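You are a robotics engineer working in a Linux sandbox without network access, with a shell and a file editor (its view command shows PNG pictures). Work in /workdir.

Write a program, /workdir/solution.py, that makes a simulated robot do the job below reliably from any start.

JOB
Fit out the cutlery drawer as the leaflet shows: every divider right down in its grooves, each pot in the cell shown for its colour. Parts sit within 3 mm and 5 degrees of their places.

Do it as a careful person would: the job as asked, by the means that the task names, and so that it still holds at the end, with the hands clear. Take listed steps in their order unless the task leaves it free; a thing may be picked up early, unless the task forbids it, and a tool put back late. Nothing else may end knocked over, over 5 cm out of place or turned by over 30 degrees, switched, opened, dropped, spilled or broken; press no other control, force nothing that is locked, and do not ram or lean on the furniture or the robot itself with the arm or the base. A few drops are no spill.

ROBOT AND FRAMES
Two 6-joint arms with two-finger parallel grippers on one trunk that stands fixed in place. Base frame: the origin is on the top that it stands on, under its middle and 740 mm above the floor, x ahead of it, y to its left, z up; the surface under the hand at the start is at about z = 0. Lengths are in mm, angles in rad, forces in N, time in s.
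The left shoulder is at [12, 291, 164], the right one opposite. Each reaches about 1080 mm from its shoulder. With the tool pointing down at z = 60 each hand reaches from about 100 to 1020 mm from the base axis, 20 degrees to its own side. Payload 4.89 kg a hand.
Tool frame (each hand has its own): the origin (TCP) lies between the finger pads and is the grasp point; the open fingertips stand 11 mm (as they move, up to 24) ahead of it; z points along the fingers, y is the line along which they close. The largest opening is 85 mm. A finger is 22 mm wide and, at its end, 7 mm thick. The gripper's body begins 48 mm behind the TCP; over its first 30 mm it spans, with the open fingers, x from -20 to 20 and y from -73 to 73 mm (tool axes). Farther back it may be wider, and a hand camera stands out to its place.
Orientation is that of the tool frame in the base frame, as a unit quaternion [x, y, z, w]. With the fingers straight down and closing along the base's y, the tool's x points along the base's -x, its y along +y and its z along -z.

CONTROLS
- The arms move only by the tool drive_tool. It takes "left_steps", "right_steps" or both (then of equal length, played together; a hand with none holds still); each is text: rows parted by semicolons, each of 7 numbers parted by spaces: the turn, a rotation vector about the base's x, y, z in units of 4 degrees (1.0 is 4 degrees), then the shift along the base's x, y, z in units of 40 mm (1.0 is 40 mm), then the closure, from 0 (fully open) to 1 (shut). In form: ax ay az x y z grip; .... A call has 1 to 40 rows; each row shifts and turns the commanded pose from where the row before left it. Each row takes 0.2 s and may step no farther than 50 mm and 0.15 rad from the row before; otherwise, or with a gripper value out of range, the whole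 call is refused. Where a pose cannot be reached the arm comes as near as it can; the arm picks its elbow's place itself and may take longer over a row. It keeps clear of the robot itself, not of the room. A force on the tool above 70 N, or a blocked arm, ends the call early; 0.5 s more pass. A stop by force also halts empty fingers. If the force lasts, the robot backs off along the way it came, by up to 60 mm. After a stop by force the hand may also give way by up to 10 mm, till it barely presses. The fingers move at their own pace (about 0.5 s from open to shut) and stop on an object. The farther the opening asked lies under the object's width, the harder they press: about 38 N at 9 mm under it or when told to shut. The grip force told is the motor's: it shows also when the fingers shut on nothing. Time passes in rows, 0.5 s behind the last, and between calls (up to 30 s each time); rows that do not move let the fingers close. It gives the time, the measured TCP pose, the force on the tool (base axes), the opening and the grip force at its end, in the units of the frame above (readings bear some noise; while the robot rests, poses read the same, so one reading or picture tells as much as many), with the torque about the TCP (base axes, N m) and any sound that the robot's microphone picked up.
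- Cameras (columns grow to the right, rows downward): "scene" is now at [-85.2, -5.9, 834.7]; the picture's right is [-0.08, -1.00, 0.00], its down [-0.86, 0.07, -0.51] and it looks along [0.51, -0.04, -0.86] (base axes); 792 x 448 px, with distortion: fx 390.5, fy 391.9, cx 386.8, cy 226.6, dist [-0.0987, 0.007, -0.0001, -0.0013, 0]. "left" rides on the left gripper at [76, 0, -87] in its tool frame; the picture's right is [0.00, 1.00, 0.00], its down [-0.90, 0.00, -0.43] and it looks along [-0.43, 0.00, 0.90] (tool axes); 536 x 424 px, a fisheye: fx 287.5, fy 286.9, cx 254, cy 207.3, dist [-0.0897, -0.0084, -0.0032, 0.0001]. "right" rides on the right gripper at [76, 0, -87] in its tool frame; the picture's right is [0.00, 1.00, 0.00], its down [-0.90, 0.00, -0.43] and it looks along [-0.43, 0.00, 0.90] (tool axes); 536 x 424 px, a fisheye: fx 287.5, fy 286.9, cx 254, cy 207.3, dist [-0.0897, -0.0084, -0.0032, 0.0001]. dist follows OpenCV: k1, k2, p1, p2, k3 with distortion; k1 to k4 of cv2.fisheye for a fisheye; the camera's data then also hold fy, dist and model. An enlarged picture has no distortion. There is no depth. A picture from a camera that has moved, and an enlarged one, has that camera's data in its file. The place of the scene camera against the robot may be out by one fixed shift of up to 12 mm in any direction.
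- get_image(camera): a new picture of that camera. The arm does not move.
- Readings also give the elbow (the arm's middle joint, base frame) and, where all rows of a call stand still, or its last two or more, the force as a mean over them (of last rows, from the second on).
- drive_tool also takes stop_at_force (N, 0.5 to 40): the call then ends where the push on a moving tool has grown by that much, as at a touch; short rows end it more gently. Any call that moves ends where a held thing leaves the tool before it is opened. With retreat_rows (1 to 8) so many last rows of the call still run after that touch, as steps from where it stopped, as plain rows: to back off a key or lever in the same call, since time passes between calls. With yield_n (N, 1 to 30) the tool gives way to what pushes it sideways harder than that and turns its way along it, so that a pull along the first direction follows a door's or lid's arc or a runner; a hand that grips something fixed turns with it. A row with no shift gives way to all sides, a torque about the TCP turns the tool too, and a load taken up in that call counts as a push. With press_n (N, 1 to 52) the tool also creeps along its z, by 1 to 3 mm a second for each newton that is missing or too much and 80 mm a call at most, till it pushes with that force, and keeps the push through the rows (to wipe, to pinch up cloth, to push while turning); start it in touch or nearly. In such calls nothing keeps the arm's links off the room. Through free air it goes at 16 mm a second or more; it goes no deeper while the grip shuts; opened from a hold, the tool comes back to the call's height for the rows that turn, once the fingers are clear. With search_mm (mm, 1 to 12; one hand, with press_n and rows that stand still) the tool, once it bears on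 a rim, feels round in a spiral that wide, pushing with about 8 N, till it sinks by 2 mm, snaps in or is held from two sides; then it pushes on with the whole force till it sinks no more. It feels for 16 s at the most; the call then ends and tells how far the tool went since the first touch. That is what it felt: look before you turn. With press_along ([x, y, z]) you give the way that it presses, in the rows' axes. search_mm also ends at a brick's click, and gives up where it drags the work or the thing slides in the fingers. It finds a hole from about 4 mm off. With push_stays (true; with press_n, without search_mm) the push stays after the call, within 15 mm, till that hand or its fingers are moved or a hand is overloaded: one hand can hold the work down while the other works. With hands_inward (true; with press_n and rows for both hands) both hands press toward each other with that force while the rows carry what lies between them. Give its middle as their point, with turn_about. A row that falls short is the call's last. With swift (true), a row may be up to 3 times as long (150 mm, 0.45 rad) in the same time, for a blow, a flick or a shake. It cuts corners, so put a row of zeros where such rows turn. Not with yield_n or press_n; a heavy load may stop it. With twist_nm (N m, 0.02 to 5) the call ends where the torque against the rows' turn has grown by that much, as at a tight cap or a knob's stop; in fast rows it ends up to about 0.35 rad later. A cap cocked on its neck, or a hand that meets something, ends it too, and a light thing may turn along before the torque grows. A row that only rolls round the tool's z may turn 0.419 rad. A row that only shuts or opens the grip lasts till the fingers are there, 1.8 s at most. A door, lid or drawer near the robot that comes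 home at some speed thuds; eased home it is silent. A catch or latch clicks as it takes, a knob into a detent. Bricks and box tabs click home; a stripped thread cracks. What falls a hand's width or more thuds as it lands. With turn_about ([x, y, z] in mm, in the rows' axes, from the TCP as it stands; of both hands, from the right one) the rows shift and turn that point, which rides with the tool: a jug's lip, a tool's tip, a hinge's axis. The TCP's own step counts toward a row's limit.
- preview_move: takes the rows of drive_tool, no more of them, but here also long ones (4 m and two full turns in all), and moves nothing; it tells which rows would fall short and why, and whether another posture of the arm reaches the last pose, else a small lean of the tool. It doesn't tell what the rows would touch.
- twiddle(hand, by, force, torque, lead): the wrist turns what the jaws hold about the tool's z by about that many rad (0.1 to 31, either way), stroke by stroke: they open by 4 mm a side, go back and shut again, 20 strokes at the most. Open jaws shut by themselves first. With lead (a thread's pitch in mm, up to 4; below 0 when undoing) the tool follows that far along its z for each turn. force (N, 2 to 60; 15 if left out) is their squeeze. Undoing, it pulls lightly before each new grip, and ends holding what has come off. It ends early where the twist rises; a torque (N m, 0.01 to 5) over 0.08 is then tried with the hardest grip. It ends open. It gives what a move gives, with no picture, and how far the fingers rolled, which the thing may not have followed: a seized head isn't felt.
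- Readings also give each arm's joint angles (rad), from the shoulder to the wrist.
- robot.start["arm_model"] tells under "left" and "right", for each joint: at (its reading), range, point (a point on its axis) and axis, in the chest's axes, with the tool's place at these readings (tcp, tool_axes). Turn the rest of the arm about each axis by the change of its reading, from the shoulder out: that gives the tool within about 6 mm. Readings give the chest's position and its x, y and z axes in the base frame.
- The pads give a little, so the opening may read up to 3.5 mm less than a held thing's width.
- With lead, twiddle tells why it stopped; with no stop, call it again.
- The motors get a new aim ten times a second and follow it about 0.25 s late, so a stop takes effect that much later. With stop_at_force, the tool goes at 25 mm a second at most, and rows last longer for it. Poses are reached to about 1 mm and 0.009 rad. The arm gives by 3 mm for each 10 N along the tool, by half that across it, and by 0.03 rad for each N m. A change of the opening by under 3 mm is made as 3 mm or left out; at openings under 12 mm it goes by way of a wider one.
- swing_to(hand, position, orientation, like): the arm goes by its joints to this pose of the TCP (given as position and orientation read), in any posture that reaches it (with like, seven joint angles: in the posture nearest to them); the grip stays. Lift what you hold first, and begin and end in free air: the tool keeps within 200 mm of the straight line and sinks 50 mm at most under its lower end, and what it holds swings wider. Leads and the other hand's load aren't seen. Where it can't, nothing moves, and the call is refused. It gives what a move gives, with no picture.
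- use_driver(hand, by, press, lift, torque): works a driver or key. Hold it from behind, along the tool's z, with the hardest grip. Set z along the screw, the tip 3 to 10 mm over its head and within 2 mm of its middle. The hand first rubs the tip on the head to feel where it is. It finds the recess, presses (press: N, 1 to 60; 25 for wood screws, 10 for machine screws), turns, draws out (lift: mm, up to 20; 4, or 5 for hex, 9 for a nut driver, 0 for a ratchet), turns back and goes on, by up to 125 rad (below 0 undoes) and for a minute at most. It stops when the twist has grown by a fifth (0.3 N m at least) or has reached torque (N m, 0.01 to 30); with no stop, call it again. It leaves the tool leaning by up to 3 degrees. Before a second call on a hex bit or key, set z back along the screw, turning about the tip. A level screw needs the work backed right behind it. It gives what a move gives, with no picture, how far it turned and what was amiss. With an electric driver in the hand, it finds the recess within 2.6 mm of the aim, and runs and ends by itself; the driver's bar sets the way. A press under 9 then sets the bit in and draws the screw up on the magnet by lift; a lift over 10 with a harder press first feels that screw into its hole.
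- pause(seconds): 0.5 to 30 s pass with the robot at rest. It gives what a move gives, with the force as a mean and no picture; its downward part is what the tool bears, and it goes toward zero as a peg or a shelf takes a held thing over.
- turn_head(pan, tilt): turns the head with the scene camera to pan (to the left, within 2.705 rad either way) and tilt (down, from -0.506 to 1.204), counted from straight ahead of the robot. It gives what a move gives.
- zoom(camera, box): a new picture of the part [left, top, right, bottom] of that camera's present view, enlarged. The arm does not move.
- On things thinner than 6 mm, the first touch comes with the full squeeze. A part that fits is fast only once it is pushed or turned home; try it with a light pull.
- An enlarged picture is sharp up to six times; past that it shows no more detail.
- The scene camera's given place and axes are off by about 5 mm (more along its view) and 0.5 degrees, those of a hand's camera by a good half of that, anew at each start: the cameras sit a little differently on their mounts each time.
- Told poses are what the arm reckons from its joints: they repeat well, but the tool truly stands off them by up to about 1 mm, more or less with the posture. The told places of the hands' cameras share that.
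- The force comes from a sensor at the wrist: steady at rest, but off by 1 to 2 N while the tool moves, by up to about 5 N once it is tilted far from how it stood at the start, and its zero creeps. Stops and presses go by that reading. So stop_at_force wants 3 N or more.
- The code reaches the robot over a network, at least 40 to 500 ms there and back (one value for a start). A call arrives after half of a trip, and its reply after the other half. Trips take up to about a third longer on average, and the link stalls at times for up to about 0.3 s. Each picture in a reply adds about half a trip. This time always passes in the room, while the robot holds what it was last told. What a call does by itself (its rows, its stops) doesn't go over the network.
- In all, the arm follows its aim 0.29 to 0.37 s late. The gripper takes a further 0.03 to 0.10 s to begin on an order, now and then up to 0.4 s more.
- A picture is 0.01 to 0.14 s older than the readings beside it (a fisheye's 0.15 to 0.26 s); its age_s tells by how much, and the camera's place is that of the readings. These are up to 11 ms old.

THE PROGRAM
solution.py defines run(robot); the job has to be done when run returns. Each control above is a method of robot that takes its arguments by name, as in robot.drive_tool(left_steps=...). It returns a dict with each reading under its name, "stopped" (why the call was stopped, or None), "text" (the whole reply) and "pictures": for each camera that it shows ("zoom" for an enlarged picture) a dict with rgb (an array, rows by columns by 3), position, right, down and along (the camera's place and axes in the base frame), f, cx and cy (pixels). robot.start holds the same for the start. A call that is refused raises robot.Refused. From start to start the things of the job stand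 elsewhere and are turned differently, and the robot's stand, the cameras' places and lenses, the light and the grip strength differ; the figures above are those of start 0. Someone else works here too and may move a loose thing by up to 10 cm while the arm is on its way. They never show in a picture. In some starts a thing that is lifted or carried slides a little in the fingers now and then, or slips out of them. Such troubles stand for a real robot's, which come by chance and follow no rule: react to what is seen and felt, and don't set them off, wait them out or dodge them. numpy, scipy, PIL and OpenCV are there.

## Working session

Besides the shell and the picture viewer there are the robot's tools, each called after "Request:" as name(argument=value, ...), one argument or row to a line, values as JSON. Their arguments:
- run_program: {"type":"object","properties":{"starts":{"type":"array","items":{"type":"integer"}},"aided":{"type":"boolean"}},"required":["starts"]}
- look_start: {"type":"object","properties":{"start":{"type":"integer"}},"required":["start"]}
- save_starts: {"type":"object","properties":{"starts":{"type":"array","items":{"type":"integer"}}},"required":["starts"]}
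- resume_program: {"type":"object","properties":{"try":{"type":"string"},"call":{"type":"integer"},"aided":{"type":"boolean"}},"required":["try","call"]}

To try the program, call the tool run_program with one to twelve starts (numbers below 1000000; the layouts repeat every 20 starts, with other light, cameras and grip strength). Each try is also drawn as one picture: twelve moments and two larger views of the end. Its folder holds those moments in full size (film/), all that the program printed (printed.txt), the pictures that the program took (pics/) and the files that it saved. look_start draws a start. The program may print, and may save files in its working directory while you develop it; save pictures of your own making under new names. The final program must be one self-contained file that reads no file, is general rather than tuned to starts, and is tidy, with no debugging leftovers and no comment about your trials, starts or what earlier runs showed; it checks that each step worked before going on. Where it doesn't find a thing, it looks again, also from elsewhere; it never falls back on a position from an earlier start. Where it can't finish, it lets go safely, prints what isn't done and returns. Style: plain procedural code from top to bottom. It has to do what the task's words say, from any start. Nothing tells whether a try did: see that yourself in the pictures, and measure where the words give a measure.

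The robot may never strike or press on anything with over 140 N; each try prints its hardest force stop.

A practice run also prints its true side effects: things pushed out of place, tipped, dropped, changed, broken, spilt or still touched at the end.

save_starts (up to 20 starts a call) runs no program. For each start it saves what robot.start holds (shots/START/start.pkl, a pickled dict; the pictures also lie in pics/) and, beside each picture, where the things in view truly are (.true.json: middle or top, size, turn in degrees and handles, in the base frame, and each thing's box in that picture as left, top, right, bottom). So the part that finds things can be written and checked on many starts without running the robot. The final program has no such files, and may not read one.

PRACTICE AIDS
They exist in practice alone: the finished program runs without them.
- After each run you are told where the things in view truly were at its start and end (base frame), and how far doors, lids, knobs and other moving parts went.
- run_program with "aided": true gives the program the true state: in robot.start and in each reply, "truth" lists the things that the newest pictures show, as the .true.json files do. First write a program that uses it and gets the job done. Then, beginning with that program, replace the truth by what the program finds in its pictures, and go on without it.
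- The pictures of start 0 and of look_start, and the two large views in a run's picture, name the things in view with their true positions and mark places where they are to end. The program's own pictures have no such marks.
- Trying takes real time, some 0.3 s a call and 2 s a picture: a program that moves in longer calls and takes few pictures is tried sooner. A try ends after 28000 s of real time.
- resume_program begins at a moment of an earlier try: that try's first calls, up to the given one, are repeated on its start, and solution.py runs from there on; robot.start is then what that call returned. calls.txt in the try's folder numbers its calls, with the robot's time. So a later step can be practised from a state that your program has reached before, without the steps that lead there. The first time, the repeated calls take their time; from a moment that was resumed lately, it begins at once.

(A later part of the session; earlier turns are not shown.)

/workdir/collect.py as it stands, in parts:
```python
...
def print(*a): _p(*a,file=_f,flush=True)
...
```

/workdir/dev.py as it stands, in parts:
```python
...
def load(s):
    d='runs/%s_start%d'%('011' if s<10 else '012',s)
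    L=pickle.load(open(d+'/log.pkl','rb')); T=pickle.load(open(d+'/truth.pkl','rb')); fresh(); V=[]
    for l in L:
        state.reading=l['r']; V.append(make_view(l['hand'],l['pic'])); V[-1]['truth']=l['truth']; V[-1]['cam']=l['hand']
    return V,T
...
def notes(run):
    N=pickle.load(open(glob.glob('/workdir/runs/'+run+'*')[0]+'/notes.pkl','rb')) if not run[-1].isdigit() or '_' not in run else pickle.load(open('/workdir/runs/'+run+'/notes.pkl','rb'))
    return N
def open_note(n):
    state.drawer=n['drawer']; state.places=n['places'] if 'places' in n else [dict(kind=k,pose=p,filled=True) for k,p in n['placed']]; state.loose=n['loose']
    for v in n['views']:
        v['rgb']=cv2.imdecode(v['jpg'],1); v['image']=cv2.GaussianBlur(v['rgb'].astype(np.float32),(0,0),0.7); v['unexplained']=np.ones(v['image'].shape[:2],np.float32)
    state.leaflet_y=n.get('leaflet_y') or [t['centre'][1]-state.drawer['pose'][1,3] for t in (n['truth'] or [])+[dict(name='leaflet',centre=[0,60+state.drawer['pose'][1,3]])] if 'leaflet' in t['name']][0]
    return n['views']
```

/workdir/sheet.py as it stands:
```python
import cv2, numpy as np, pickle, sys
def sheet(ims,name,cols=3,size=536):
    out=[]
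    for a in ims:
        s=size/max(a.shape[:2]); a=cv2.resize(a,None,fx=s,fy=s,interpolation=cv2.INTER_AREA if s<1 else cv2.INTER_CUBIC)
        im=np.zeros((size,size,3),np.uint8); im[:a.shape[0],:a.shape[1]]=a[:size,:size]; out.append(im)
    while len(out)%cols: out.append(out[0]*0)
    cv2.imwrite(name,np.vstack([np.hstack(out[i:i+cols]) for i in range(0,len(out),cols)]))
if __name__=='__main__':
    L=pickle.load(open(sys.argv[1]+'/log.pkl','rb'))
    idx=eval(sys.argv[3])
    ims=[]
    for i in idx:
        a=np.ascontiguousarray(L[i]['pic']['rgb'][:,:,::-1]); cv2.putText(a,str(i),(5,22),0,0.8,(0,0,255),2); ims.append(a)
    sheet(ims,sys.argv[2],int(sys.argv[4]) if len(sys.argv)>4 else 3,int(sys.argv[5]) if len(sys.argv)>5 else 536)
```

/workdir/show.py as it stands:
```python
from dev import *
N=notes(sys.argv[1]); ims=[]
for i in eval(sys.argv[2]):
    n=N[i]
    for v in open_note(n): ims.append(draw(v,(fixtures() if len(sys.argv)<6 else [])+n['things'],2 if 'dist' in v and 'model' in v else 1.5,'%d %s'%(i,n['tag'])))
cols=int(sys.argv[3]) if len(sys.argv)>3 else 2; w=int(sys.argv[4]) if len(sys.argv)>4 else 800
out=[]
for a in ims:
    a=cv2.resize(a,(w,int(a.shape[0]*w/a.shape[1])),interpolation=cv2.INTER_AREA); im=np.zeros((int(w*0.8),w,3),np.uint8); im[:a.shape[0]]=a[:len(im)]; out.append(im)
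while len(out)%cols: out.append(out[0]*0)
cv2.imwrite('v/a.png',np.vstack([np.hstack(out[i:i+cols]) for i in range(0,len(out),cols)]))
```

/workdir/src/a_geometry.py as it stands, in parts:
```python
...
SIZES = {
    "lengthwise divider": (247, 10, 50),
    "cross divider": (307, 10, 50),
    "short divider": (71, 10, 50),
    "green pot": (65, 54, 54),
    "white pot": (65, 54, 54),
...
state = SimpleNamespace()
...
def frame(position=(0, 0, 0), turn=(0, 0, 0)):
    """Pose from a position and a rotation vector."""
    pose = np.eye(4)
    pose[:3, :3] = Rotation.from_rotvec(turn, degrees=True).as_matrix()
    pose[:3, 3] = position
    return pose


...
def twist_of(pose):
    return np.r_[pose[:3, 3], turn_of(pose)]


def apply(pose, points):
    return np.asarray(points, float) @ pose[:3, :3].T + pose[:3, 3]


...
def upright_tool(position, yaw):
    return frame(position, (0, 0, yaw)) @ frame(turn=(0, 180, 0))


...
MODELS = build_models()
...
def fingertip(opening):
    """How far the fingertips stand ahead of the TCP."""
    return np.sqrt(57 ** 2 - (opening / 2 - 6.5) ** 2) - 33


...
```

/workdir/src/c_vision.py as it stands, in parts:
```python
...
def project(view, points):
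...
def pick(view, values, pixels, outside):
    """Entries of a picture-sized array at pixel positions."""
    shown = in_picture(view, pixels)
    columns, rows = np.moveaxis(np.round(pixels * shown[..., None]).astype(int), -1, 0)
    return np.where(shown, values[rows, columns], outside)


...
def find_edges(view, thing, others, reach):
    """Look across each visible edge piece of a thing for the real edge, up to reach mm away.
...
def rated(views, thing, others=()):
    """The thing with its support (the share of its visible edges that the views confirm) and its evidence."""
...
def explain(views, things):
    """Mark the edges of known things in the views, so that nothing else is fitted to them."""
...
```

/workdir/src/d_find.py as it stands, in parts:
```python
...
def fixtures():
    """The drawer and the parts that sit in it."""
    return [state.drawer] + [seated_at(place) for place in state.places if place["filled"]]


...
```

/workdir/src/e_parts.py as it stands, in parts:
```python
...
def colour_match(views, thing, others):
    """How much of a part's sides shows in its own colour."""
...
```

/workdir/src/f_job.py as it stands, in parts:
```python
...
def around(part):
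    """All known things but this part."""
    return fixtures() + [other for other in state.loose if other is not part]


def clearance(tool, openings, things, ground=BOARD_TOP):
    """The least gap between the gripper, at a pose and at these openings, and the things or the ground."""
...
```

View /workdir/runs/030_start10/film.png

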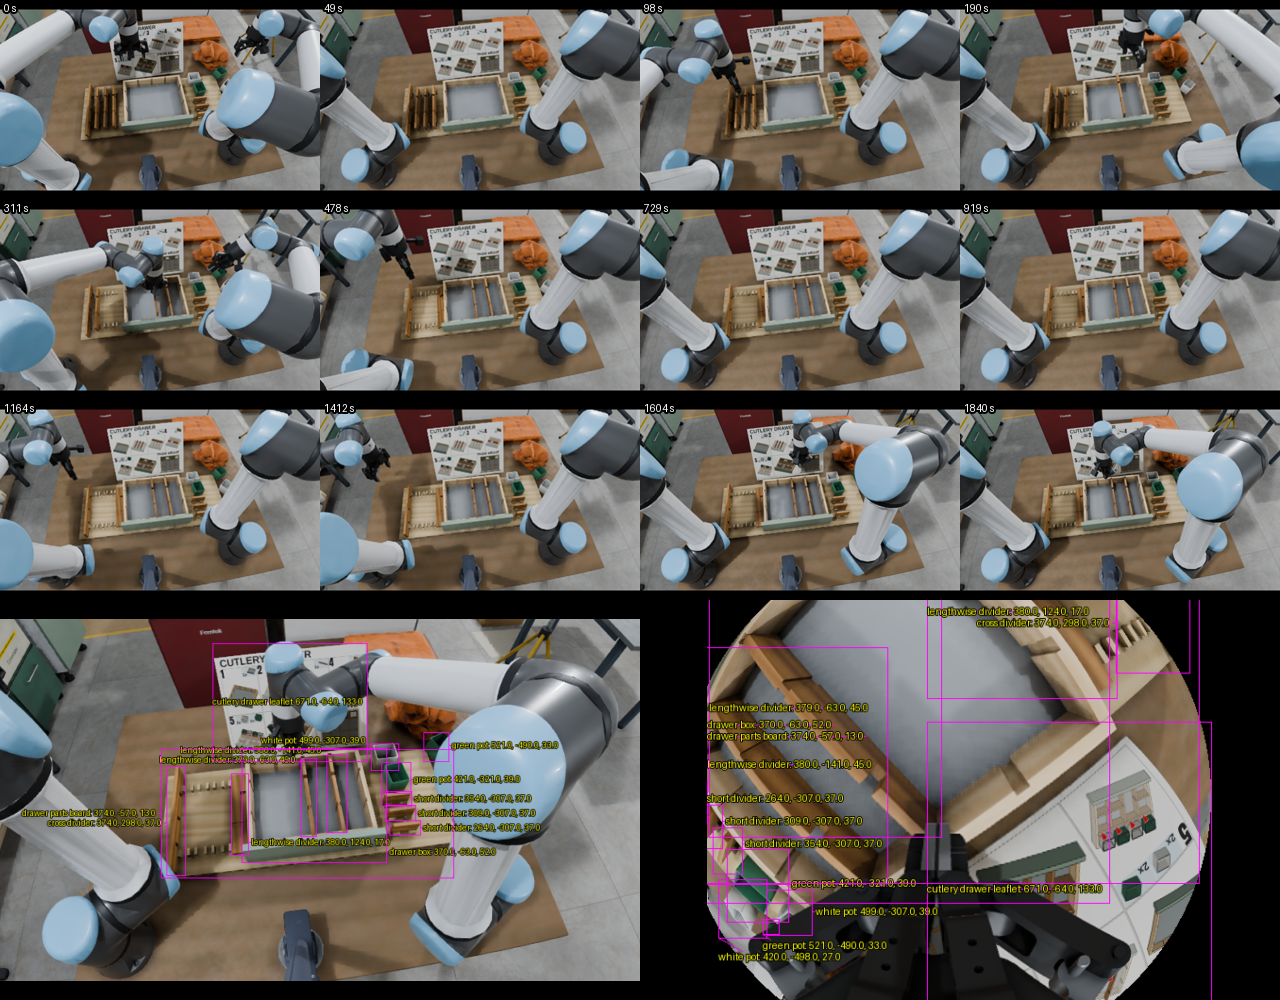

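```bash
cd /workdir; export OMP_NUM_THREADS=1; cat > t20.py <<'E'
from dev import *
N=notes('030_start10')
for i in (2,14):
    n=N[i]; open_note(n); part=n['things'][0]; state.loose=[p for p in state.loose if p['kind']!=part['kind']]; state.failed=[]
    pose,size=part['pose'],np.array(SIZES[part['kind']]); print(twist_of(state.drawer['pose']), [ (p['kind'],p['pose'][:3,3]) for p in state.loose])
    shift=np.array([60.,0,0]); way=shift/60; tip=frame((0,0,-fingertip(0)))
    behind = pose[:3, 3] - way * (abs(way @ pose[:3, :3]) @ size / 2 + 18) - (0, 0, 2)
    for aside in (0,8,16):
      for lean in (0,-15,-30,-45):
        print(aside,lean,[np.round([clearance(frame(s*shift)@frame(behind+(0,aside,0),lean*way)@upright_tool((0,0,0),yaw)@tip,[0],around(part)) for s in (0,.5,1)],1) for yaw in (0,90,180,270)])
E
python t20.py;  python show.py 030_start10 "[25]" 2 700
```

```text
[375.98 -65.35  20.     0.     0.    -0.02] [('cross divider', array([370.86, 290.11,  36.98]))]
0 0 [array([-8.3, -7.7, -7.7]), array([-8.3, -8.3, -7.7]), array([-8.3, -7.7, -7.7]), array([-8.3, -8.3, -7.7])]
0 -15 [array([-8.2, -3. ,  2.4]), array([-1.4,  1. ,  4.2]), array([-8.2, -3. ,  2.4]), array([-1.4,  1. ,  4.2])]
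0 -30 [array([ 1. ,  1.9, 13.8]), array([-0.3,  5.4, 11.8]), array([ 1. ,  1.9, 13.8]), array([-0.3,  5.4, 11.8])]
0 -45 [array([ 4.3,  6.6, 12.4]), array([1.5, 7.8, 9.6]), array([ 4.3,  6.6, 12.4]), array([-2.7, -2.7, -2.7])]
8 0 [array([-8.3, -4. , -0.7]), array([-2.7, -2.7, -2.7]), array([-8.3, -4. , -0.7]), array([-2.7, -2.7, -2.7])]
8 -15 [array([-2.1, -2.1, 10.4]), array([ 6.6,  9. , 12.2]), array([-2.1, -2.1, 10.4]), array([ 6.6,  9. , 12.2])]
8 -30 [array([ 9. ,  9.4, 13.8]), array([ 7.7, 11.8, 11.8]), array([ 9. ,  9.4, 13.8]), array([ 7.7, 11.8, 11.8])]
8 -45 [array([12.3, 12.4, 12.4]), array([9.5, 9.6, 9.6]), array([12.3, 12.4, 12.4]), array([-3.8, -3.8, -3.8])]
16 0 [array([-7.7, -4. ,  7.3]), array([5.3, 5.3, 5.3]), array([-7.7, -4. ,  7.3]), array([5.3, 5.3, 5.3])]
16 -15 [array([ 1. ,  1. , 15.5]), array([14.5, 14.5, 14.5]), array([ 1. ,  1. , 15.5]), array([14.5, 14.5, 14.5])]
16 -30 [array([13.4, 13.4, 13.8]), array([11.8, 11.8, 11.8]), array([13.4, 13.4, 13.8]), array([11.8, 11.8, 11.8])]
16 -45 [array([12.4, 12.4, 12.4]), array([9.6, 9.6, 9.6]), array([12.4, 12.4, 12.4]), array([-9.4, -9.4, -9.4])]
[375.98 -65.35  20.     0.     0.    -0.02] [('cross divider', array([370.86, 290.11,  36.98]))]
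0 0 [array([-11.6,  -5.7,  -5.7]), array([ -9.6, -13.6, -11.6]), array([-11.6,  -5.7,  -5.7]), array([ -9.6, -13.6, -11.6])]
0 -15 [array([-17.4,  -0.4,  -0.4]), array([-1.9, -1.8,  0.4]), array([-17.4,  -0.4,  -0.4]), array([-1.9, -1.8,  0.4])]
0 -30 [array([-8.2, -0.2, -0.2]), array([-2.2, -2.2, -2.2]), array([-8.2, -0.2, -0.2]), array([-2.2, -2.2, -2.2])]
0 -45 [array([-1.7, -1.7, -1.7]), array([-4.5, -4.5, -4.5]), array([-1.7, -1.7, -1.7]), array([-4.5, -4.5, -4.5])]
8 0 [array([-14.4,  -5.7,  -5.7]), array([-5.6, -5.6, -5.6]), array([-14.4,  -5.7,  -5.7]), array([-5.6, -5.6, -5.6])]
8 -15 [array([-15.4,   0.4,   1.5]), array([0.4, 0.4, 0.4]), array([-15.4,   0.4,   1.5]), array([0.4, 0.4, 0.4])]
8 -30 [array([-4.2, -0.2, -0.2]), array([-2.2, -2.2, -2.2]), array([-4.2, -0.2, -0.2]), array([-2.2, -2.2, -2.2])]
8 -45 [array([-1.7, -1.7, -1.7]), array([-4.5, -4.5, -4.5]), array([-1.7, -1.7, -1.7]), array([-4.5, -4.5, -4.5])]
16 0 [array([-19.4,  -5.7,  -5.7]), array([2.4, 2.4, 2.4]), array([-19.4,  -5.7,  -5.7]), array([2.4, 2.4, 2.4])]
16 -15 [array([-13.3,   0.4,   1.5]), array([0.4, 0.4, 0.4]), array([-13.3,   0.4,   1.5]), array([0.4, 0.4, 0.4])]
16 -30 [array([-0.2, -0.2, -0.2]), array([-2.2, -2.2, -2.2]), array([-0.2, -0.2, -0.2]), array([-2.2, -2.2, -2.2])]
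16 -45 [array([-1.7, -1.7, -1.7]), array([-4.5, -4.5, -4.5]), array([-1.7, -1.7, -1.7]), array([-4.5, -4.5, -7.2])]
```

View /workdir/v/a.png

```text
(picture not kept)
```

```bash
cd /workdir; export OMP_NUM_THREADS=1 OPENBLAS_NUM_THREADS=1; cat > t21.py <<'E'
from dev import *
def groups(views,thing,others):
    m=MODELS[thing['kind']]; C=np.zeros(3); Vv=np.zeros(3); per=[]
    for view in views:
        points, slope, offset, distinct, weights = find_edges(view, thing, others, 1.2)
        if not len(points): continue
        weights = weights * pick(view, view["unexplained"], project(view, points), 1)
        loc=apply(inv(thing['pose']),points); idx=norm(loc[:,None]-m['middles'][None],axis=2).argmin(1); ax=abs(m['halves'][idx]).argmax(1)
        c=weights*distinct*np.exp(-offset ** 2 / (1 + (0.7 * norm(slope, axis=1)) ** 2))
        for a in range(3): C[a]+=c[ax==a].sum(); Vv[a]+=weights[ax==a].sum()
    return C,Vv
out=[]
for d in sorted(glob.glob('runs/02[2-8]_*')+glob.glob('runs/030_*')):
    try: N=pickle.load(open(d+'/notes.pkl','rb'))
    except Exception: continue
    for i,n in enumerate(N):
        if n['tag']!='survey' or not n['truth'] or 'places' not in n: continue
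        V=open_note(n); explain(V,fixtures())
        ds=rated(V[:3],state.drawer,fixtures()[1:])['support']
        for f in n['things']:
            if f.get('merit',0)<0.45: continue
            c=[t for t in n['truth'] if t['name']==f['kind']]
            e=min([norm(t['centre']-f['pose'][:3,3]) for t in c],default=999)
            C,Vv=groups(V,f,fixtures())
            out.append((d[5:],i,f['kind'],e,f['support'],colour_match(V,f,fixtures()),C,Vv,abs(f['pose'][2,2]),ds,f['pose']))
        for v in V:
            for k in ('rgb','image','unexplained'): del v[k]
pickle.dump(out,open('groups.pkl','wb')); print(len(out))
E
time python t21.py
python - <<'E'
import pickle,numpy as np
np.set_printoptions(precision=2,suppress=True,linewidth=200)
O=pickle.load(open('/workdir/groups.pkl','rb'))
print('drawer support',np.percentile([o[9] for o in O],[0,5,25,50,100]))
for k in ('length','cross','short','green','white'):
    for name,sel in (('real up',lambda o:o[3]<4 and o[8]>0.99),('real fallen',lambda o:o[3]<4 and o[8]<=0.99),('ghost',lambda o:o[3]>12)):
        R=[o for o in O if o[2].startswith(k) and sel(o)]
        if not R: continue
        s=np.array([o[4]*min(1,o[5]/0.7) for o in R]); x=np.array([o[6][1:].sum()/(o[7][1:].sum()+4)*min(1,o[5]/0.7) for o in R]); v=np.array([o[7].sum() for o in R])
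        print(k,name,len(R),'all',np.percentile(s,[0,5,50,95,100]),'short edges',np.percentile(x,[0,5,50,95,100]),'vis',np.percentile(v,[0,5,50,95]))
E
```

```text
674
drawer support [0.18 0.36 0.54 0.63 0.75]
length real up 71 all [0.67 0.7  0.75 0.8  0.82] short edges [0.54 0.59 0.65 0.72 0.76] vis [305.08 306.14 311.03 426.93]
length real fallen 32 all [0.66 0.67 0.73 0.79 0.8 ] short edges [0.54 0.58 0.62 0.74 0.75] vis [243.21 244.58 413.01 436.24]
length ghost 105 all [0.45 0.45 0.49 0.6  0.85] short edges [0.13 0.22 0.36 0.5  0.71] vis [ 95.29 130.57 376.   434.47]
cross real up 57 all [0.5  0.62 0.74 0.79 0.82] short edges [0.37 0.59 0.69 0.82 0.84] vis [224.16 229.64 273.14 380.59]
cross real fallen 19 all [0.66 0.7  0.76 0.81 0.81] short edges [0.56 0.62 0.67 0.74 0.75] vis [378.57 385.56 455.07 500.9 ]
cross ghost 44 all [0.43 0.45 0.5  0.67 0.76] short edges [0.2  0.25 0.4  0.54 0.68] vis [107.53 154.49 243.97 359.84]
short real up 102 all [0.49 0.6  0.69 0.77 0.78] short edges [0.27 0.57 0.69 0.76 0.79] vis [ 93.86  95.01 101.43 140.77]
short real fallen 4 all [0.8  0.8  0.8  0.81 0.82] short edges [0.73 0.74 0.78 0.79 0.79] vis [109.61 112.59 130.05 132.58]
short ghost 14 all [0.45 0.45 0.47 0.54 0.55] short edges [0.15 0.22 0.4  0.54 0.55] vis [ 37.48  46.87 117.21 145.26]
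green real up 73 all [0.46 0.51 0.64 0.74 0.76] short edges [0.42 0.51 0.61 0.73 0.75] vis [127.09 130.27 221.47 301.67]
green real fallen 20 all [0.5  0.6  0.67 0.73 0.76] short edges [0.45 0.57 0.65 0.71 0.74] vis [130.19 134.94 191.34 274.55]
green ghost 1 all [0.48 0.48 0.48 0.48 0.48] short edges [0.5 0.5 0.5 0.5 0.5] vis [137.61 137.61 137.61 137.61]
white real up 69 all [0.52 0.54 0.65 0.74 0.76] short edges [0.5  0.52 0.63 0.69 0.76] vis [132.63 176.81 232.88 301.77]
white real fallen 31 all [0.55 0.55 0.64 0.7  0.76] short edges [0.5  0.54 0.6  0.65 0.7 ] vis [159.89 164.63 214.39 291.38]
white ghost 14 all [0.45 0.46 0.5  0.55 0.56] short edges [0.33 0.35 0.49 0.58 0.66] vis [144.19 153.08 197.6  246.51]
real	1m16.384s
user	1m14.701s
sys	0m1.098s
```

```bash
cd /workdir; export OMP_NUM_THREADS=1; python - <<'E'
from dev import *
O=pickle.load(open('/workdir/groups.pkl','rb'))
print({k:round(m['weights'].sum()) for k,m in MODELS.items()})
for o in O:
    s=o[4]*min(1,o[5]/0.7)
    if o[3]>12 and s>0.53: print(o[0],o[1],o[2][:6],'e %.0f s %.2f col %.2f'%(o[3],s,o[5]),o[6]/(o[7]+1),'vis %.0f'%o[7].sum(),'ds %.2f'%o[9],o[10][:3,3].round(),'up %.2f'%o[8])
print()
for o in O:
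    s=o[4]*min(1,o[5]/0.7)
    if o[3]<4 and s<0.56: print(o[0],o[1],o[2][:6],'e %.0f s %.2f col %.2f'%(o[3],s,o[5]),o[6]/(o[7]+1),'vis %.0f'%o[7].sum(),'ds %.2f'%o[9],o[10][:3,3].round(),'up %.2f'%o[8])
print(sorted({(round(o[9],2),o[0],o[1]) for o in O})[:40])
E
```

```text
{'drawer': 725, 'lengthwise divider': 184, 'cross divider': 179, 'short divider': 53, 'green pot': 110, 'white pot': 110}
023_start0 31 cross  e 74 s 0.68 col 0.81 [0.77 0.04 0.68] vis 230 ds 0.71 [517.  66.  46.] up 0.98
023_start0 40 cross  e 124 s 0.58 col 0.79 [0.64 0.27 0.51] vis 177 ds 0.62 [538. 146.  27.] up 0.84
023_start0 67 cross  e 112 s 0.60 col 0.78 [0.67 0.19 0.53] vis 160 ds 0.62 [538. 128.  27.] up 0.84
023_start0 81 cross  e 95 s 0.55 col 0.68 [0.6  0.04 0.6 ] vis 180 ds 0.63 [520. 138.  54.] up 0.84
023_start2 39 length e 151 s 0.58 col 0.82 [0.79 0.52 0.22] vis 115 ds 0.74 [520. 124.  25.] up 0.27
023_start2 46 length e 152 s 0.60 col 0.83 [0.74 0.2  0.27] vis 151 ds 0.75 [522. 111.  21.] up 0.82
023_start2 53 length e 152 s 0.59 col 0.83 [0.77 0.56 0.27] vis 116 ds 0.75 [520. 125.  24.] up 0.30
023_start2 60 length e 153 s 0.65 col 0.82 [0.82 0.6  0.22] vis 138 ds 0.75 [521. 125.  23.] up 0.39
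023_start2 65 length e 41 s 0.53 col 0.91 [0.68 0.13 0.39] vis 425 ds 0.53 [400. 443.  36.] up 0.99
023_start2 66 length e 179 s 0.60 col 0.82 [0.62 0.33 0.75] vis 148 ds 0.75 [548. 117.  11.] up 0.92
028_start10 40 cross  e 226 s 0.62 col 0.84 [0.61 0.14 0.48] vis 354 ds 0.66 [206. 135.  37.] up 1.00
028_start10 46 length e 180 s 0.58 col 0.95 [0.7  0.07 0.49] vis 414 ds 0.62 [387. 297.  38.] up 0.96
028_start10 48 length e 169 s 0.57 col 0.88 [0.77 0.   0.24] vis 111 ds 0.63 [540. -70.   9.] up 0.40
028_start10 49 cross  e 222 s 0.63 col 0.84 [0.62 0.1  0.45] vis 359 ds 0.57 [206. 140.  37.] up 1.00
028_start10 55 length e 181 s 0.56 col 0.95 [0.68 0.07 0.47] vis 415 ds 0.57 [394. 297.  39.] up 0.96
028_start10 57 length e 176 s 0.55 col 0.87 [0.76 0.33 0.23] vis 201 ds 0.66 [ 543. -101.    6.] up 0.45
028_start10 58 cross  e 211 s 0.60 col 0.82 [0.58 0.19 0.47] vis 364 ds 0.55 [207. 157.  37.] up 1.00
028_start10 67 cross  e 217 s 0.62 col 0.85 [0.61 0.13 0.49] vis 360 ds 0.55 [206. 148.  37.] up 1.00
028_start5 37 cross  e 102 s 0.54 col 0.80 [0.58 0.23 0.44] vis 171 ds 0.70 [523. 102.  59.] up 0.97
028_start5 75 short  e 127 s 0.55 col 0.68 [0.58 0.26 0.63] vis 37 ds 0.73 [464. -94.  40.] up 0.45
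028_start6 21 length e 63 s 0.58 col 0.96 [0.65 0.22 0.53] vis 359 ds 0.74 [338. 250.  36.] up 0.95
028_start6 41 cross  e 111 s 0.76 col 0.85 [0.77 0.17 0.91] vis 108 ds 0.71 [ 517. -105.   53.] up 0.98
028_start6 41 cross  e 124 s 0.61 col 0.88 [0.62 0.06 0.77] vis 153 ds 0.71 [ 527. -115.   51.] up 0.98
028_start7 119 white  e 197 s 0.55 col 0.69 [0.57 0.63 0.42] vis 236 ds 0.58 [566. -27.  49.] up 0.25
028_start7 119 white  e 234 s 0.56 col 0.75 [0.43 0.73 0.45] vis 144 ds 0.58 [571.  25.  40.] up 0.85
028_start8 39 length e 44 s 0.54 col 0.92 [0.69 0.21 0.34] vis 407 ds 0.67 [401. 342.  37.] up 0.99
028_start8 41 cross  e 221 s 0.58 col 0.77 [0.55 0.01 0.42] vis 358 ds 0.65 [206. 194.  37.] up 1.00
028_start8 49 length e 43 s 0.55 col 0.93 [0.69 0.14 0.38] vis 410 ds 0.67 [400. 342.  37.] up 0.99
028_start8 51 cross  e 228 s 0.58 col 0.77 [0.55 0.01 0.45] vis 357 ds 0.67 [206. 183.  37.] up 1.00
028_start8 59 length e 43 s 0.55 col 0.93 [0.69 0.11 0.39] vis 422 ds 0.69 [400. 342.  37.] up 0.99
028_start8 61 cross  e 223 s 0.59 col 0.78 [0.56 0.11 0.42] vis 360 ds 0.65 [206. 192.  37.] up 1.00
028_start8 66 length e 43 s 0.55 col 0.93 [0.7  0.13 0.37] vis 411 ds 0.68 [400. 342.  37.] up 0.99
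028_start8 68 cross  e 222 s 0.58 col 0.78 [0.54 0.12 0.45] vis 359 ds 0.64 [206. 192.  37.] up 1.00
028_start8 70 cross  e 588 s 0.56 col 0.70 [0.51 0.03 0.41] vis 359 ds 0.66 [ 205. -222.   37.] up 1.00
028_start9 35 cross  e 100 s 0.75 col 0.86 [0.93 0.09 0.72] vis 169 ds 0.66 [518.  41.  48.] up 0.98
028_start9 102 white  e 206 s 0.55 col 0.67 [0.58 0.27 0.71] vis 159 ds 0.63 [ 599. -117.   41.] up 0.03
030_start10 5 length e 182 s 0.58 col 0.95 [0.69 0.08 0.51] vis 415 ds 0.35 [387. 297.  38.] up 0.96
030_start10 9 length e 177 s 0.57 col 0.97 [0.71 0.2  0.42] vis 432 ds 0.38 [400. 290.  38.] up 1.00
030_start10 13 length e 183 s 0.57 col 0.95 [0.7  0.05 0.5 ] vis 413 ds 0.38 [387. 297.  38.] up 0.96
030_start10 19 length e 160 s 0.68 col 0.86 [0.71 0.36 0.77] vis 212 ds 0.28 [537. -75.  25.] up 0.93
030_start10 19 length e 128 s 0.56 col 0.72 [0.69 0.18 0.3 ] vis 263 ds 0.28 [500. -86.  81.] up 0.84
030_start10 19 length e 148 s 0.85 col 0.68 [0.94 0.37 0.87] vis 95 ds 0.28 [525. -78.  29.] up 0.93
030_start10 22 length e 143 s 0.55 col 0.81 [0.62 0.09 0.65] vis 212 ds 0.20 [519. -80.  24.] up 0.98
030_start10 22 length e 133 s 0.56 col 0.78 [0.59 0.09 0.75] vis 179 ds 0.20 [512. -66.  41.] up 0.98
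030_start10 25 length e 138 s 0.78 col 0.65 [0.91 0.14 0.84] vis 135 ds 0.27 [517. -51.  51.] up 0.93
030_start10 25 length e 166 s 0.56 col 0.85 [0.77 0.45 0.19] vis 202 ds 0.27 [541. -62.   8.] up 0.44
030_start10 28 length e 163 s 0.56 col 0.84 [0.65 0.24 0.46] vis 303 ds 0.26 [ 541. -122.   29.] up 1.00
030_start10 28 length e 134 s 0.60 col 0.75 [0.69 0.26 0.47] vis 236 ds 0.26 [513. -64.  52.] up 0.99
030_start10 28 length e 141 s 0.55 col 0.81 [0.62 0.2  0.55] vis 241 ds 0.26 [520. -57.  34.] up 0.99
030_start10 28 length e 152 s 0.55 col 0.81 [0.65 0.22 0.39] vis 244 ds 0.26 [ 532. -135.   40.] up 1.00
030_start10 31 length e 154 s 0.54 col 0.86 [0.7  0.11 0.36] vis 315 ds 0.18 [531. -48.  29.] up 0.97
030_start10 34 length e 138 s 0.80 col 0.65 [0.92 0.14 0.86] vis 129 ds 0.27 [517. -67.  51.] up 0.93
030_start10 34 length e 158 s 0.59 col 0.85 [0.62 0.27 0.73] vis 199 ds 0.27 [535. -77.  31.] up 0.93

022_start0 11 white  e 1 s 0.56 col 1.00 [0.53 0.66 0.41] vis 233 ds 0.61 [ 495. -266.   39.] up 1.00
022_start0 15 green  e 0 s 0.54 col 0.96 [0.57 0.57 0.33] vis 218 ds 0.57 [ 412. -283.   39.] up 1.00
022_start3 48 short  e 2 s 0.49 col 0.91 [0.64 0.3  0.28] vis 100 ds 0.68 [ 286. -261.   37.] up 1.00
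022_start3 52 short  e 2 s 0.50 col 0.91 [0.63 0.35 0.3 ] vis 99 ds 0.65 [ 286. -261.   37.] up 1.00
022_start5 31 white  e 1 s 0.54 col 0.99 [0.54 0.53 0.54] vis 237 ds 0.46 [ 527. -235.   39.] up 1.00
022_start5 31 green  e 2 s 0.52 col 0.96 [0.53 0.52 0.43] vis 221 ds 0.46 [ 409. -215.   37.] up 1.00
022_start5 35 white  e 1 s 0.54 col 0.99 [0.55 0.52 0.57] vis 238 ds 0.46 [ 527. -235.   39.] up 1.00
022_start5 35 green  e 3 s 0.50 col 0.96 [0.47 0.56 0.42] vis 221 ds 0.46 [ 409. -214.   36.] up 1.00
022_start5 39 white  e 1 s 0.52 col 0.98 [0.54 0.51 0.51] vis 237 ds 0.43 [ 527. -235.   39.] up 1.00
022_start5 39 green  e 2 s 0.49 col 0.96 [0.49 0.51 0.37] vis 221 ds 0.43 [ 409. -215.   37.] up 1.00
022_start7 36 white  e 3 s 0.55 col 0.95 [0.56 0.54 0.59] vis 176 ds 0.61 [ 380. -453.   32.] up 0.97
022_start9 15 green  e 2 s 0.50 col 0.98 [0.57 0.36 0.7 ] vis 144 ds 0.53 [ 514. -388.   34.] up 0.98
028_start5 52 white  e 1 s 0.53 col 0.99 [0.54 0.51 0.56] vis 238 ds 0.41 [ 527. -235.   40.] up 1.00
028_start5 52 green  e 3 s 0.50 col 0.96 [0.47 0.57 0.34] vis 221 ds 0.41 [ 409. -215.   37.] up 1.00
028_start5 73 white  e 2 s 0.55 col 0.99 [0.6  0.63 0.44] vis 282 ds 0.41 [ 402. -386.   37.] up 0.97
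028_start5 73 white  e 1 s 0.53 col 0.99 [0.56 0.57 0.55] vis 314 ds 0.41 [ 527. -235.   39.] up 1.00
028_start5 73 green  e 3 s 0.46 col 0.97 [0.48 0.44 0.38] vis 299 ds 0.41 [ 409. -215.   37.] up 1.00
028_start5 74 white  e 2 s 0.55 col 0.99 [0.62 0.52 0.47] vis 297 ds 0.35 [ 402. -387.   35.] up 0.97
028_start5 74 green  e 3 s 0.53 col 0.96 [0.53 0.54 0.48] vis 306 ds 0.35 [ 408. -217.   39.] up 1.00
028_start5 74 white  e 3 s 0.55 col 0.99 [0.64 0.5  0.53] vis 261 ds 0.35 [ 526. -237.   40.] up 1.00
028_start6 54 white  e 3 s 0.54 col 0.95 [0.51 0.59 0.55] vis 261 ds 0.63 [ 487. -387.   41.] up 1.00
028_start8 38 cross  e 2 s 0.50 col 0.88 [0.52 0.44 0.36] vis 381 ds 0.67 [370. 344.  37.] up 1.00
028_start8 65 cross  e 2 s 0.50 col 0.88 [0.52 0.41 0.36] vis 382 ds 0.65 [370. 344.  37.] up 1.00
[(np.float64(0.18), '030_start10', 31), (np.float64(0.2), '030_start10', 22), (np.float64(0.23), '030_start10', 17), (np.float64(0.23), '030_start10', 23), (np.float64(0.23), '030_start10', 32), (np.float64(0.26), '030_start10', 16), (np.float64(0.26), '030_start10', 28), (np.float64(0.27), '030_start10', 25), (np.float64(0.27), '030_start10', 34), (np.float64(0.28), '030_start10', 19), (np.float64(0.32), '030_start10', 18), (np.float64(0.33), '030_start10', 24), (np.float64(0.34), '030_start10', 4), (np.float64(0.34), '030_start10', 33), (np.float64(0.35), '028_start5', 74), (np.float64(0.35), '030_start10', 5), (np.float64(0.37), '028_start5', 113), (np.float64(0.38), '022_start2', 19), (np.float64(0.38), '022_start2', 27), (np.float64(0.38), '030_start10', 8), (np.float64(0.38), '030_start10', 9), (np.float64(0.38), '030_start10', 12), (np.float64(0.38), '030_start10', 13), (np.float64(0.4), '022_start2', 23), (np.float64(0.41), '028_start5', 52), (np.float64(0.41), '028_start5',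 73), (np.float64(0.43), '022_start5', 39), (np.float64(0.43), '028_start5', 100), (np.float64(0.46), '022_start5', 31), (np.float64(0.46), '022_start5', 35), (np.float64(0.47), '023_start2', 36), (np.float64(0.48), '023_start2', 15), (np.float64(0.48), '023_start2', 57), (np.float64(0.48), '028_start10', 60), (np.float64(0.48), '028_start2', 7), (np.float64(0.48), '028_start2', 60), (np.float64(0.49), '023_start2', 31), (np.float64(0.5), '023_start2', 32), (np.float64(0.5), '028_start5', 87), (np.float64(0.5), '028_start7', 115)]
```

```bash
cd /workdir; export OMP_NUM_THREADS=1; python - <<'E'
from dev import *
O=pickle.load(open('/workdir/groups.pkl','rb'))
for k in ('length','cross','short','green','white'):
    for name,sel in (('real up',lambda o:o[3]<4 and o[8]>0.99),('real fallen',lambda o:o[3]<4 and o[8]<=0.99),('ghost',lambda o:o[3]>12)):
        R=[o for o in O if o[2].startswith(k) and sel(o)]
        if not R: continue
        col=np.array([min(1,o[5]/0.7) for o in R]); s=np.array([o[4] for o in R]); w=np.array([((o[6]+0.5)/(o[7]+1.5)).min() for o in R])
        print(k,name,len(R),'all',np.percentile(s*col,[0,5,50,95,100]),'weakest',np.percentile(w,[0,5,50,95,100]),'new',np.percentile(np.minimum(s,w+0.2)*col,[0,5,50,95,100]))
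E
grep -B1 -A5 "survey\|calibrated" runs/028_start5/log.txt | grep "calib\|survey\|white\|green" | cut -c1-200 | head -40
```

```text
length real up 71 all [0.67 0.7  0.75 0.8  0.82] weakest [0.5  0.57 0.64 0.72 0.76] new [0.67 0.7  0.75 0.8  0.82]
length real fallen 32 all [0.66 0.67 0.73 0.79 0.8 ] weakest [0.42 0.48 0.57 0.68 0.69] new [0.62 0.66 0.73 0.78 0.79]
length ghost 105 all [0.45 0.45 0.49 0.6  0.85] weakest [0.06 0.08 0.19 0.37 0.47] new [0.26 0.28 0.39 0.49 0.6 ]
cross real up 57 all [0.5  0.62 0.74 0.79 0.82] weakest [0.36 0.53 0.68 0.75 0.76] new [0.5  0.62 0.74 0.79 0.82]
cross real fallen 19 all [0.66 0.7  0.76 0.81 0.81] weakest [0.42 0.48 0.65 0.75 0.76] new [0.62 0.68 0.76 0.81 0.81]
cross ghost 44 all [0.43 0.45 0.5  0.67 0.76] weakest [0.04 0.05 0.21 0.37 0.45] new [0.24 0.25 0.38 0.5  0.51]
short real up 102 all [0.49 0.6  0.69 0.77 0.78] weakest [0.29 0.44 0.63 0.73 0.76] new [0.49 0.6  0.69 0.77 0.78]
short real fallen 4 all [0.8  0.8  0.8  0.81 0.82] weakest [0.49 0.49 0.6  0.76 0.77] new [0.69 0.69 0.76 0.81 0.82]
short ghost 14 all [0.45 0.45 0.47 0.54 0.55] weakest [0.08 0.1  0.29 0.42 0.45] new [0.28 0.3  0.46 0.52 0.55]
green real up 73 all [0.46 0.51 0.64 0.74 0.76] weakest [0.25 0.31 0.48 0.65 0.68] new [0.45 0.48 0.63 0.74 0.76]
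green real fallen 20 all [0.5  0.6  0.67 0.73 0.76] weakest [0.37 0.42 0.6  0.66 0.67] new [0.5  0.6  0.67 0.71 0.76]
green ghost 1 all [0.48 0.48 0.48 0.48 0.48] weakest [0.4 0.4 0.4 0.4 0.4] new [0.48 0.48 0.48 0.48 0.48]
white real up 69 all [0.52 0.54 0.65 0.74 0.76] weakest [0.39 0.44 0.54 0.66 0.68] new [0.52 0.54 0.64 0.72 0.75]
white real fallen 31 all [0.55 0.55 0.64 0.7  0.76] weakest [0.45 0.45 0.58 0.64 0.66] new [0.55 0.55 0.64 0.7  0.76]
white ghost 14 all [0.45 0.46 0.5  0.55 0.56] weakest [0.17 0.24 0.4  0.47 0.5 ] new [0.37 0.42 0.5  0.55 0.56]
[1] calibrated t=34 call 18 cpu 10: right [375.23  33.4   19.96  -0.02  -0.01   0.42] [ 0.22  2.58 -9.29  0.12  0.11  0.14] [0.72, 0.71, 0.71]
[2] calibrated t=60 call 29 cpu 13: left [374.39  34.15  19.94   0.03  -0.01   0.07] [ 1.26  1.57 -4.36  0.08  0.23  0.08] [0.78, 0.75, 0.75]
[3] survey t=89 call 42 cpu 31: [364.06 319.14  20.06] False
[23] survey t=282 call 138 cpu 84: [371.89 240.94 145.96] True
[37] survey t=468 call 218 cpu 119: [410.35 129.83 146.13] True
[52] survey t=608 call 287 cpu 130: [ 365.65 -251.16   20.  ] False
      white  [ 402.1 -385.4   36.5] yaw 69.9 tilt 13.4 support 0.56 merit 0.53 err [ 0.1 -0.4  1.5] true yaw -111.0 tilt 13
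      white  [ 526.9 -235.2   39.5] yaw 20.9 tilt 0.0 support 0.53 merit 0.53 err [-1.1 -0.2  0.5] true yaw -160.0 tilt 0
      green  [ 496.  -414.5   27. ] yaw 132.0 tilt 0.1 support 0.61 merit 0.61 err [ 0.  -0.5 -0. ] true yaw 131.0 tilt 0
      green  [ 409.4 -215.    36.6] yaw 90.8 tilt 0.0 support 0.50 merit 0.50 err [-0.6  0.  -2.4] true yaw -90.0 tilt 0
[56] survey t=665 call 313 cpu 148: [343.27 -72.36 146.02] True
      green  [ 410.8 -216.2   39.3] yaw 90.9 tilt 0.0 support 0.57 merit 0.57 err [ 0.8 -1.2  0.3] true yaw -90.0 tilt 0
      white  [ 529.7 -235.8   40.1] yaw 23.9 tilt 0.0 support 0.57 merit 0.57 err [ 1.7 -0.8  1.1] true yaw -160.0 tilt 0
[73] survey t=799 call 385 cpu 168: [ 364.69 -251.15   20.  ] False
      white  [ 401.6 -385.5   37.1] yaw 69.4 tilt 13.6 support 0.55 merit 0.52 err [-0.4 -0.5  2.1] true yaw -111.0 tilt 13
      white  [ 527.2 -235.3   39.1] yaw 21.0 tilt 0.1 support 0.53 merit 0.53 err [-0.8 -0.3  0.1] true yaw -160.0 tilt 0
      green  [ 496.1 -414.5   26.8] yaw 132.0 tilt 0.1 support 0.60 merit 0.60 err [ 0.1 -0.5 -0.2] true yaw 131.0 tilt 0
      green  [ 409.4 -215.1   36.5] yaw 90.3 tilt 0.1 support 0.46 merit 0.46 err [-0.6 -0.1 -2.5] true yaw -90.0 tilt 0
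[74] survey t=838 call 398 cpu 186: [ 454.86 -366.01   20.  ] False
      green  [ 495.1 -415.    26.6] yaw 131.0 tilt 0.0 support 0.64 merit 0.64 err [-0.9 -1.  -0.4] true yaw 131.0 tilt 0
      white  [ 401.5 -386.9   34.9] yaw 69.8 tilt 12.9 support 0.55 merit 0.52 err [-0.5 -1.9 -0.1] true yaw -111.0 tilt 13
      green  [ 407.9 -216.6   39. ] yaw 90.7 tilt 0.1 support 0.53 merit 0.53 err [-2.1 -1.6 -0. ] true yaw -90.0 tilt 0
      white  [ 525.8 -236.5   39.8] yaw 20.9 tilt 0.2 support 0.55 merit 0.55 err [-2.2 -1.5  0.8] true yaw -160.0 tilt 0
[75] survey t=881 call 411 cpu 204: [374.27  33.87  20.  ] False
[86] mishap t=958 call 449 cpu 207: DROPPED green pot at [437. -33. 138.]
[87] survey t=985 call 462 cpu 243: [436.92 -33.09 137.61] True
      green  [431.6 -65.4  95.9] yaw 90.6 tilt 2.3 support 0.64 merit 0.64 err [ 0.6 -0.4 -1.1] true yaw -90.0 tilt 0
      white  [620.4 -61.1 129.4] yaw 174.4 tilt 117.4 support 0.53 merit 0.53 err [ 92.4 173.9  90.4] true yaw -160.0 tilt 0
      white  [602.1 -30.5  68.1] yaw 177.0 tilt 178.2 support 0.51 merit 0.50 err [ 74.1 204.5  29.1] true yaw -160.0 tilt 0
      white  [595.1 -88.3  45.3] yaw 84.5 tilt 164.6 support 0.56 merit 0.37 err [ 67.1 146.7   6.3] true yaw -160.0 tilt 0
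      white  [ 571.9 -111.8   91.5] yaw 171.5 tilt 86.7 support 0.44 merit 0.42 err [ 43.9 123.2  52.5] true yaw -160.0 tilt 0
[99] mishap t=1078 call 500 cpu 246: DROPPED white pot at [491. -55. 138.]
[100] survey t=1106 call 513 cpu 282: [491.29 -55.37 137.94] True
      white  [497.2 -92.9 103.6] yaw 52.7 tilt 0.2 support 0.60 merit 0.60 err [-0.8 -0.9  0.6] true yaw -128.0 tilt 0
      white  [588.1 -60.2  70.5] yaw -175.4 tilt 88.8 support 0.49 merit 0.49 err [ 90.1  31.8 -32.5] true yaw -128.0 tilt 0
      white  [637.7 -79.3 126.4] yaw -48.8 tilt 135.1 support 0.45 merit 0.45 err [139.7  12.7  23.4] true yaw -128.0 tilt 0
      white  [599.2  -7.   49.9] yaw -159.6 tilt 92.7 support 0.43 merit 0.39 err [101.2  85.  -53.1] true yaw -128.0 tilt 0
      green  [457.4 137.6 105.1] yaw -89.8 tilt 158.1 support 0.36 merit 0.30 err [ -8.6 -14.4  58.1] true yaw -90.0 tilt 0
[112] mishap t=1207 call 555 cpu 285: DROPPED white pot at [ 412. -335.  139.]
[113] survey t=1230 call 568 cpu 304: [ 411.79 -335.3   138.86] True
```

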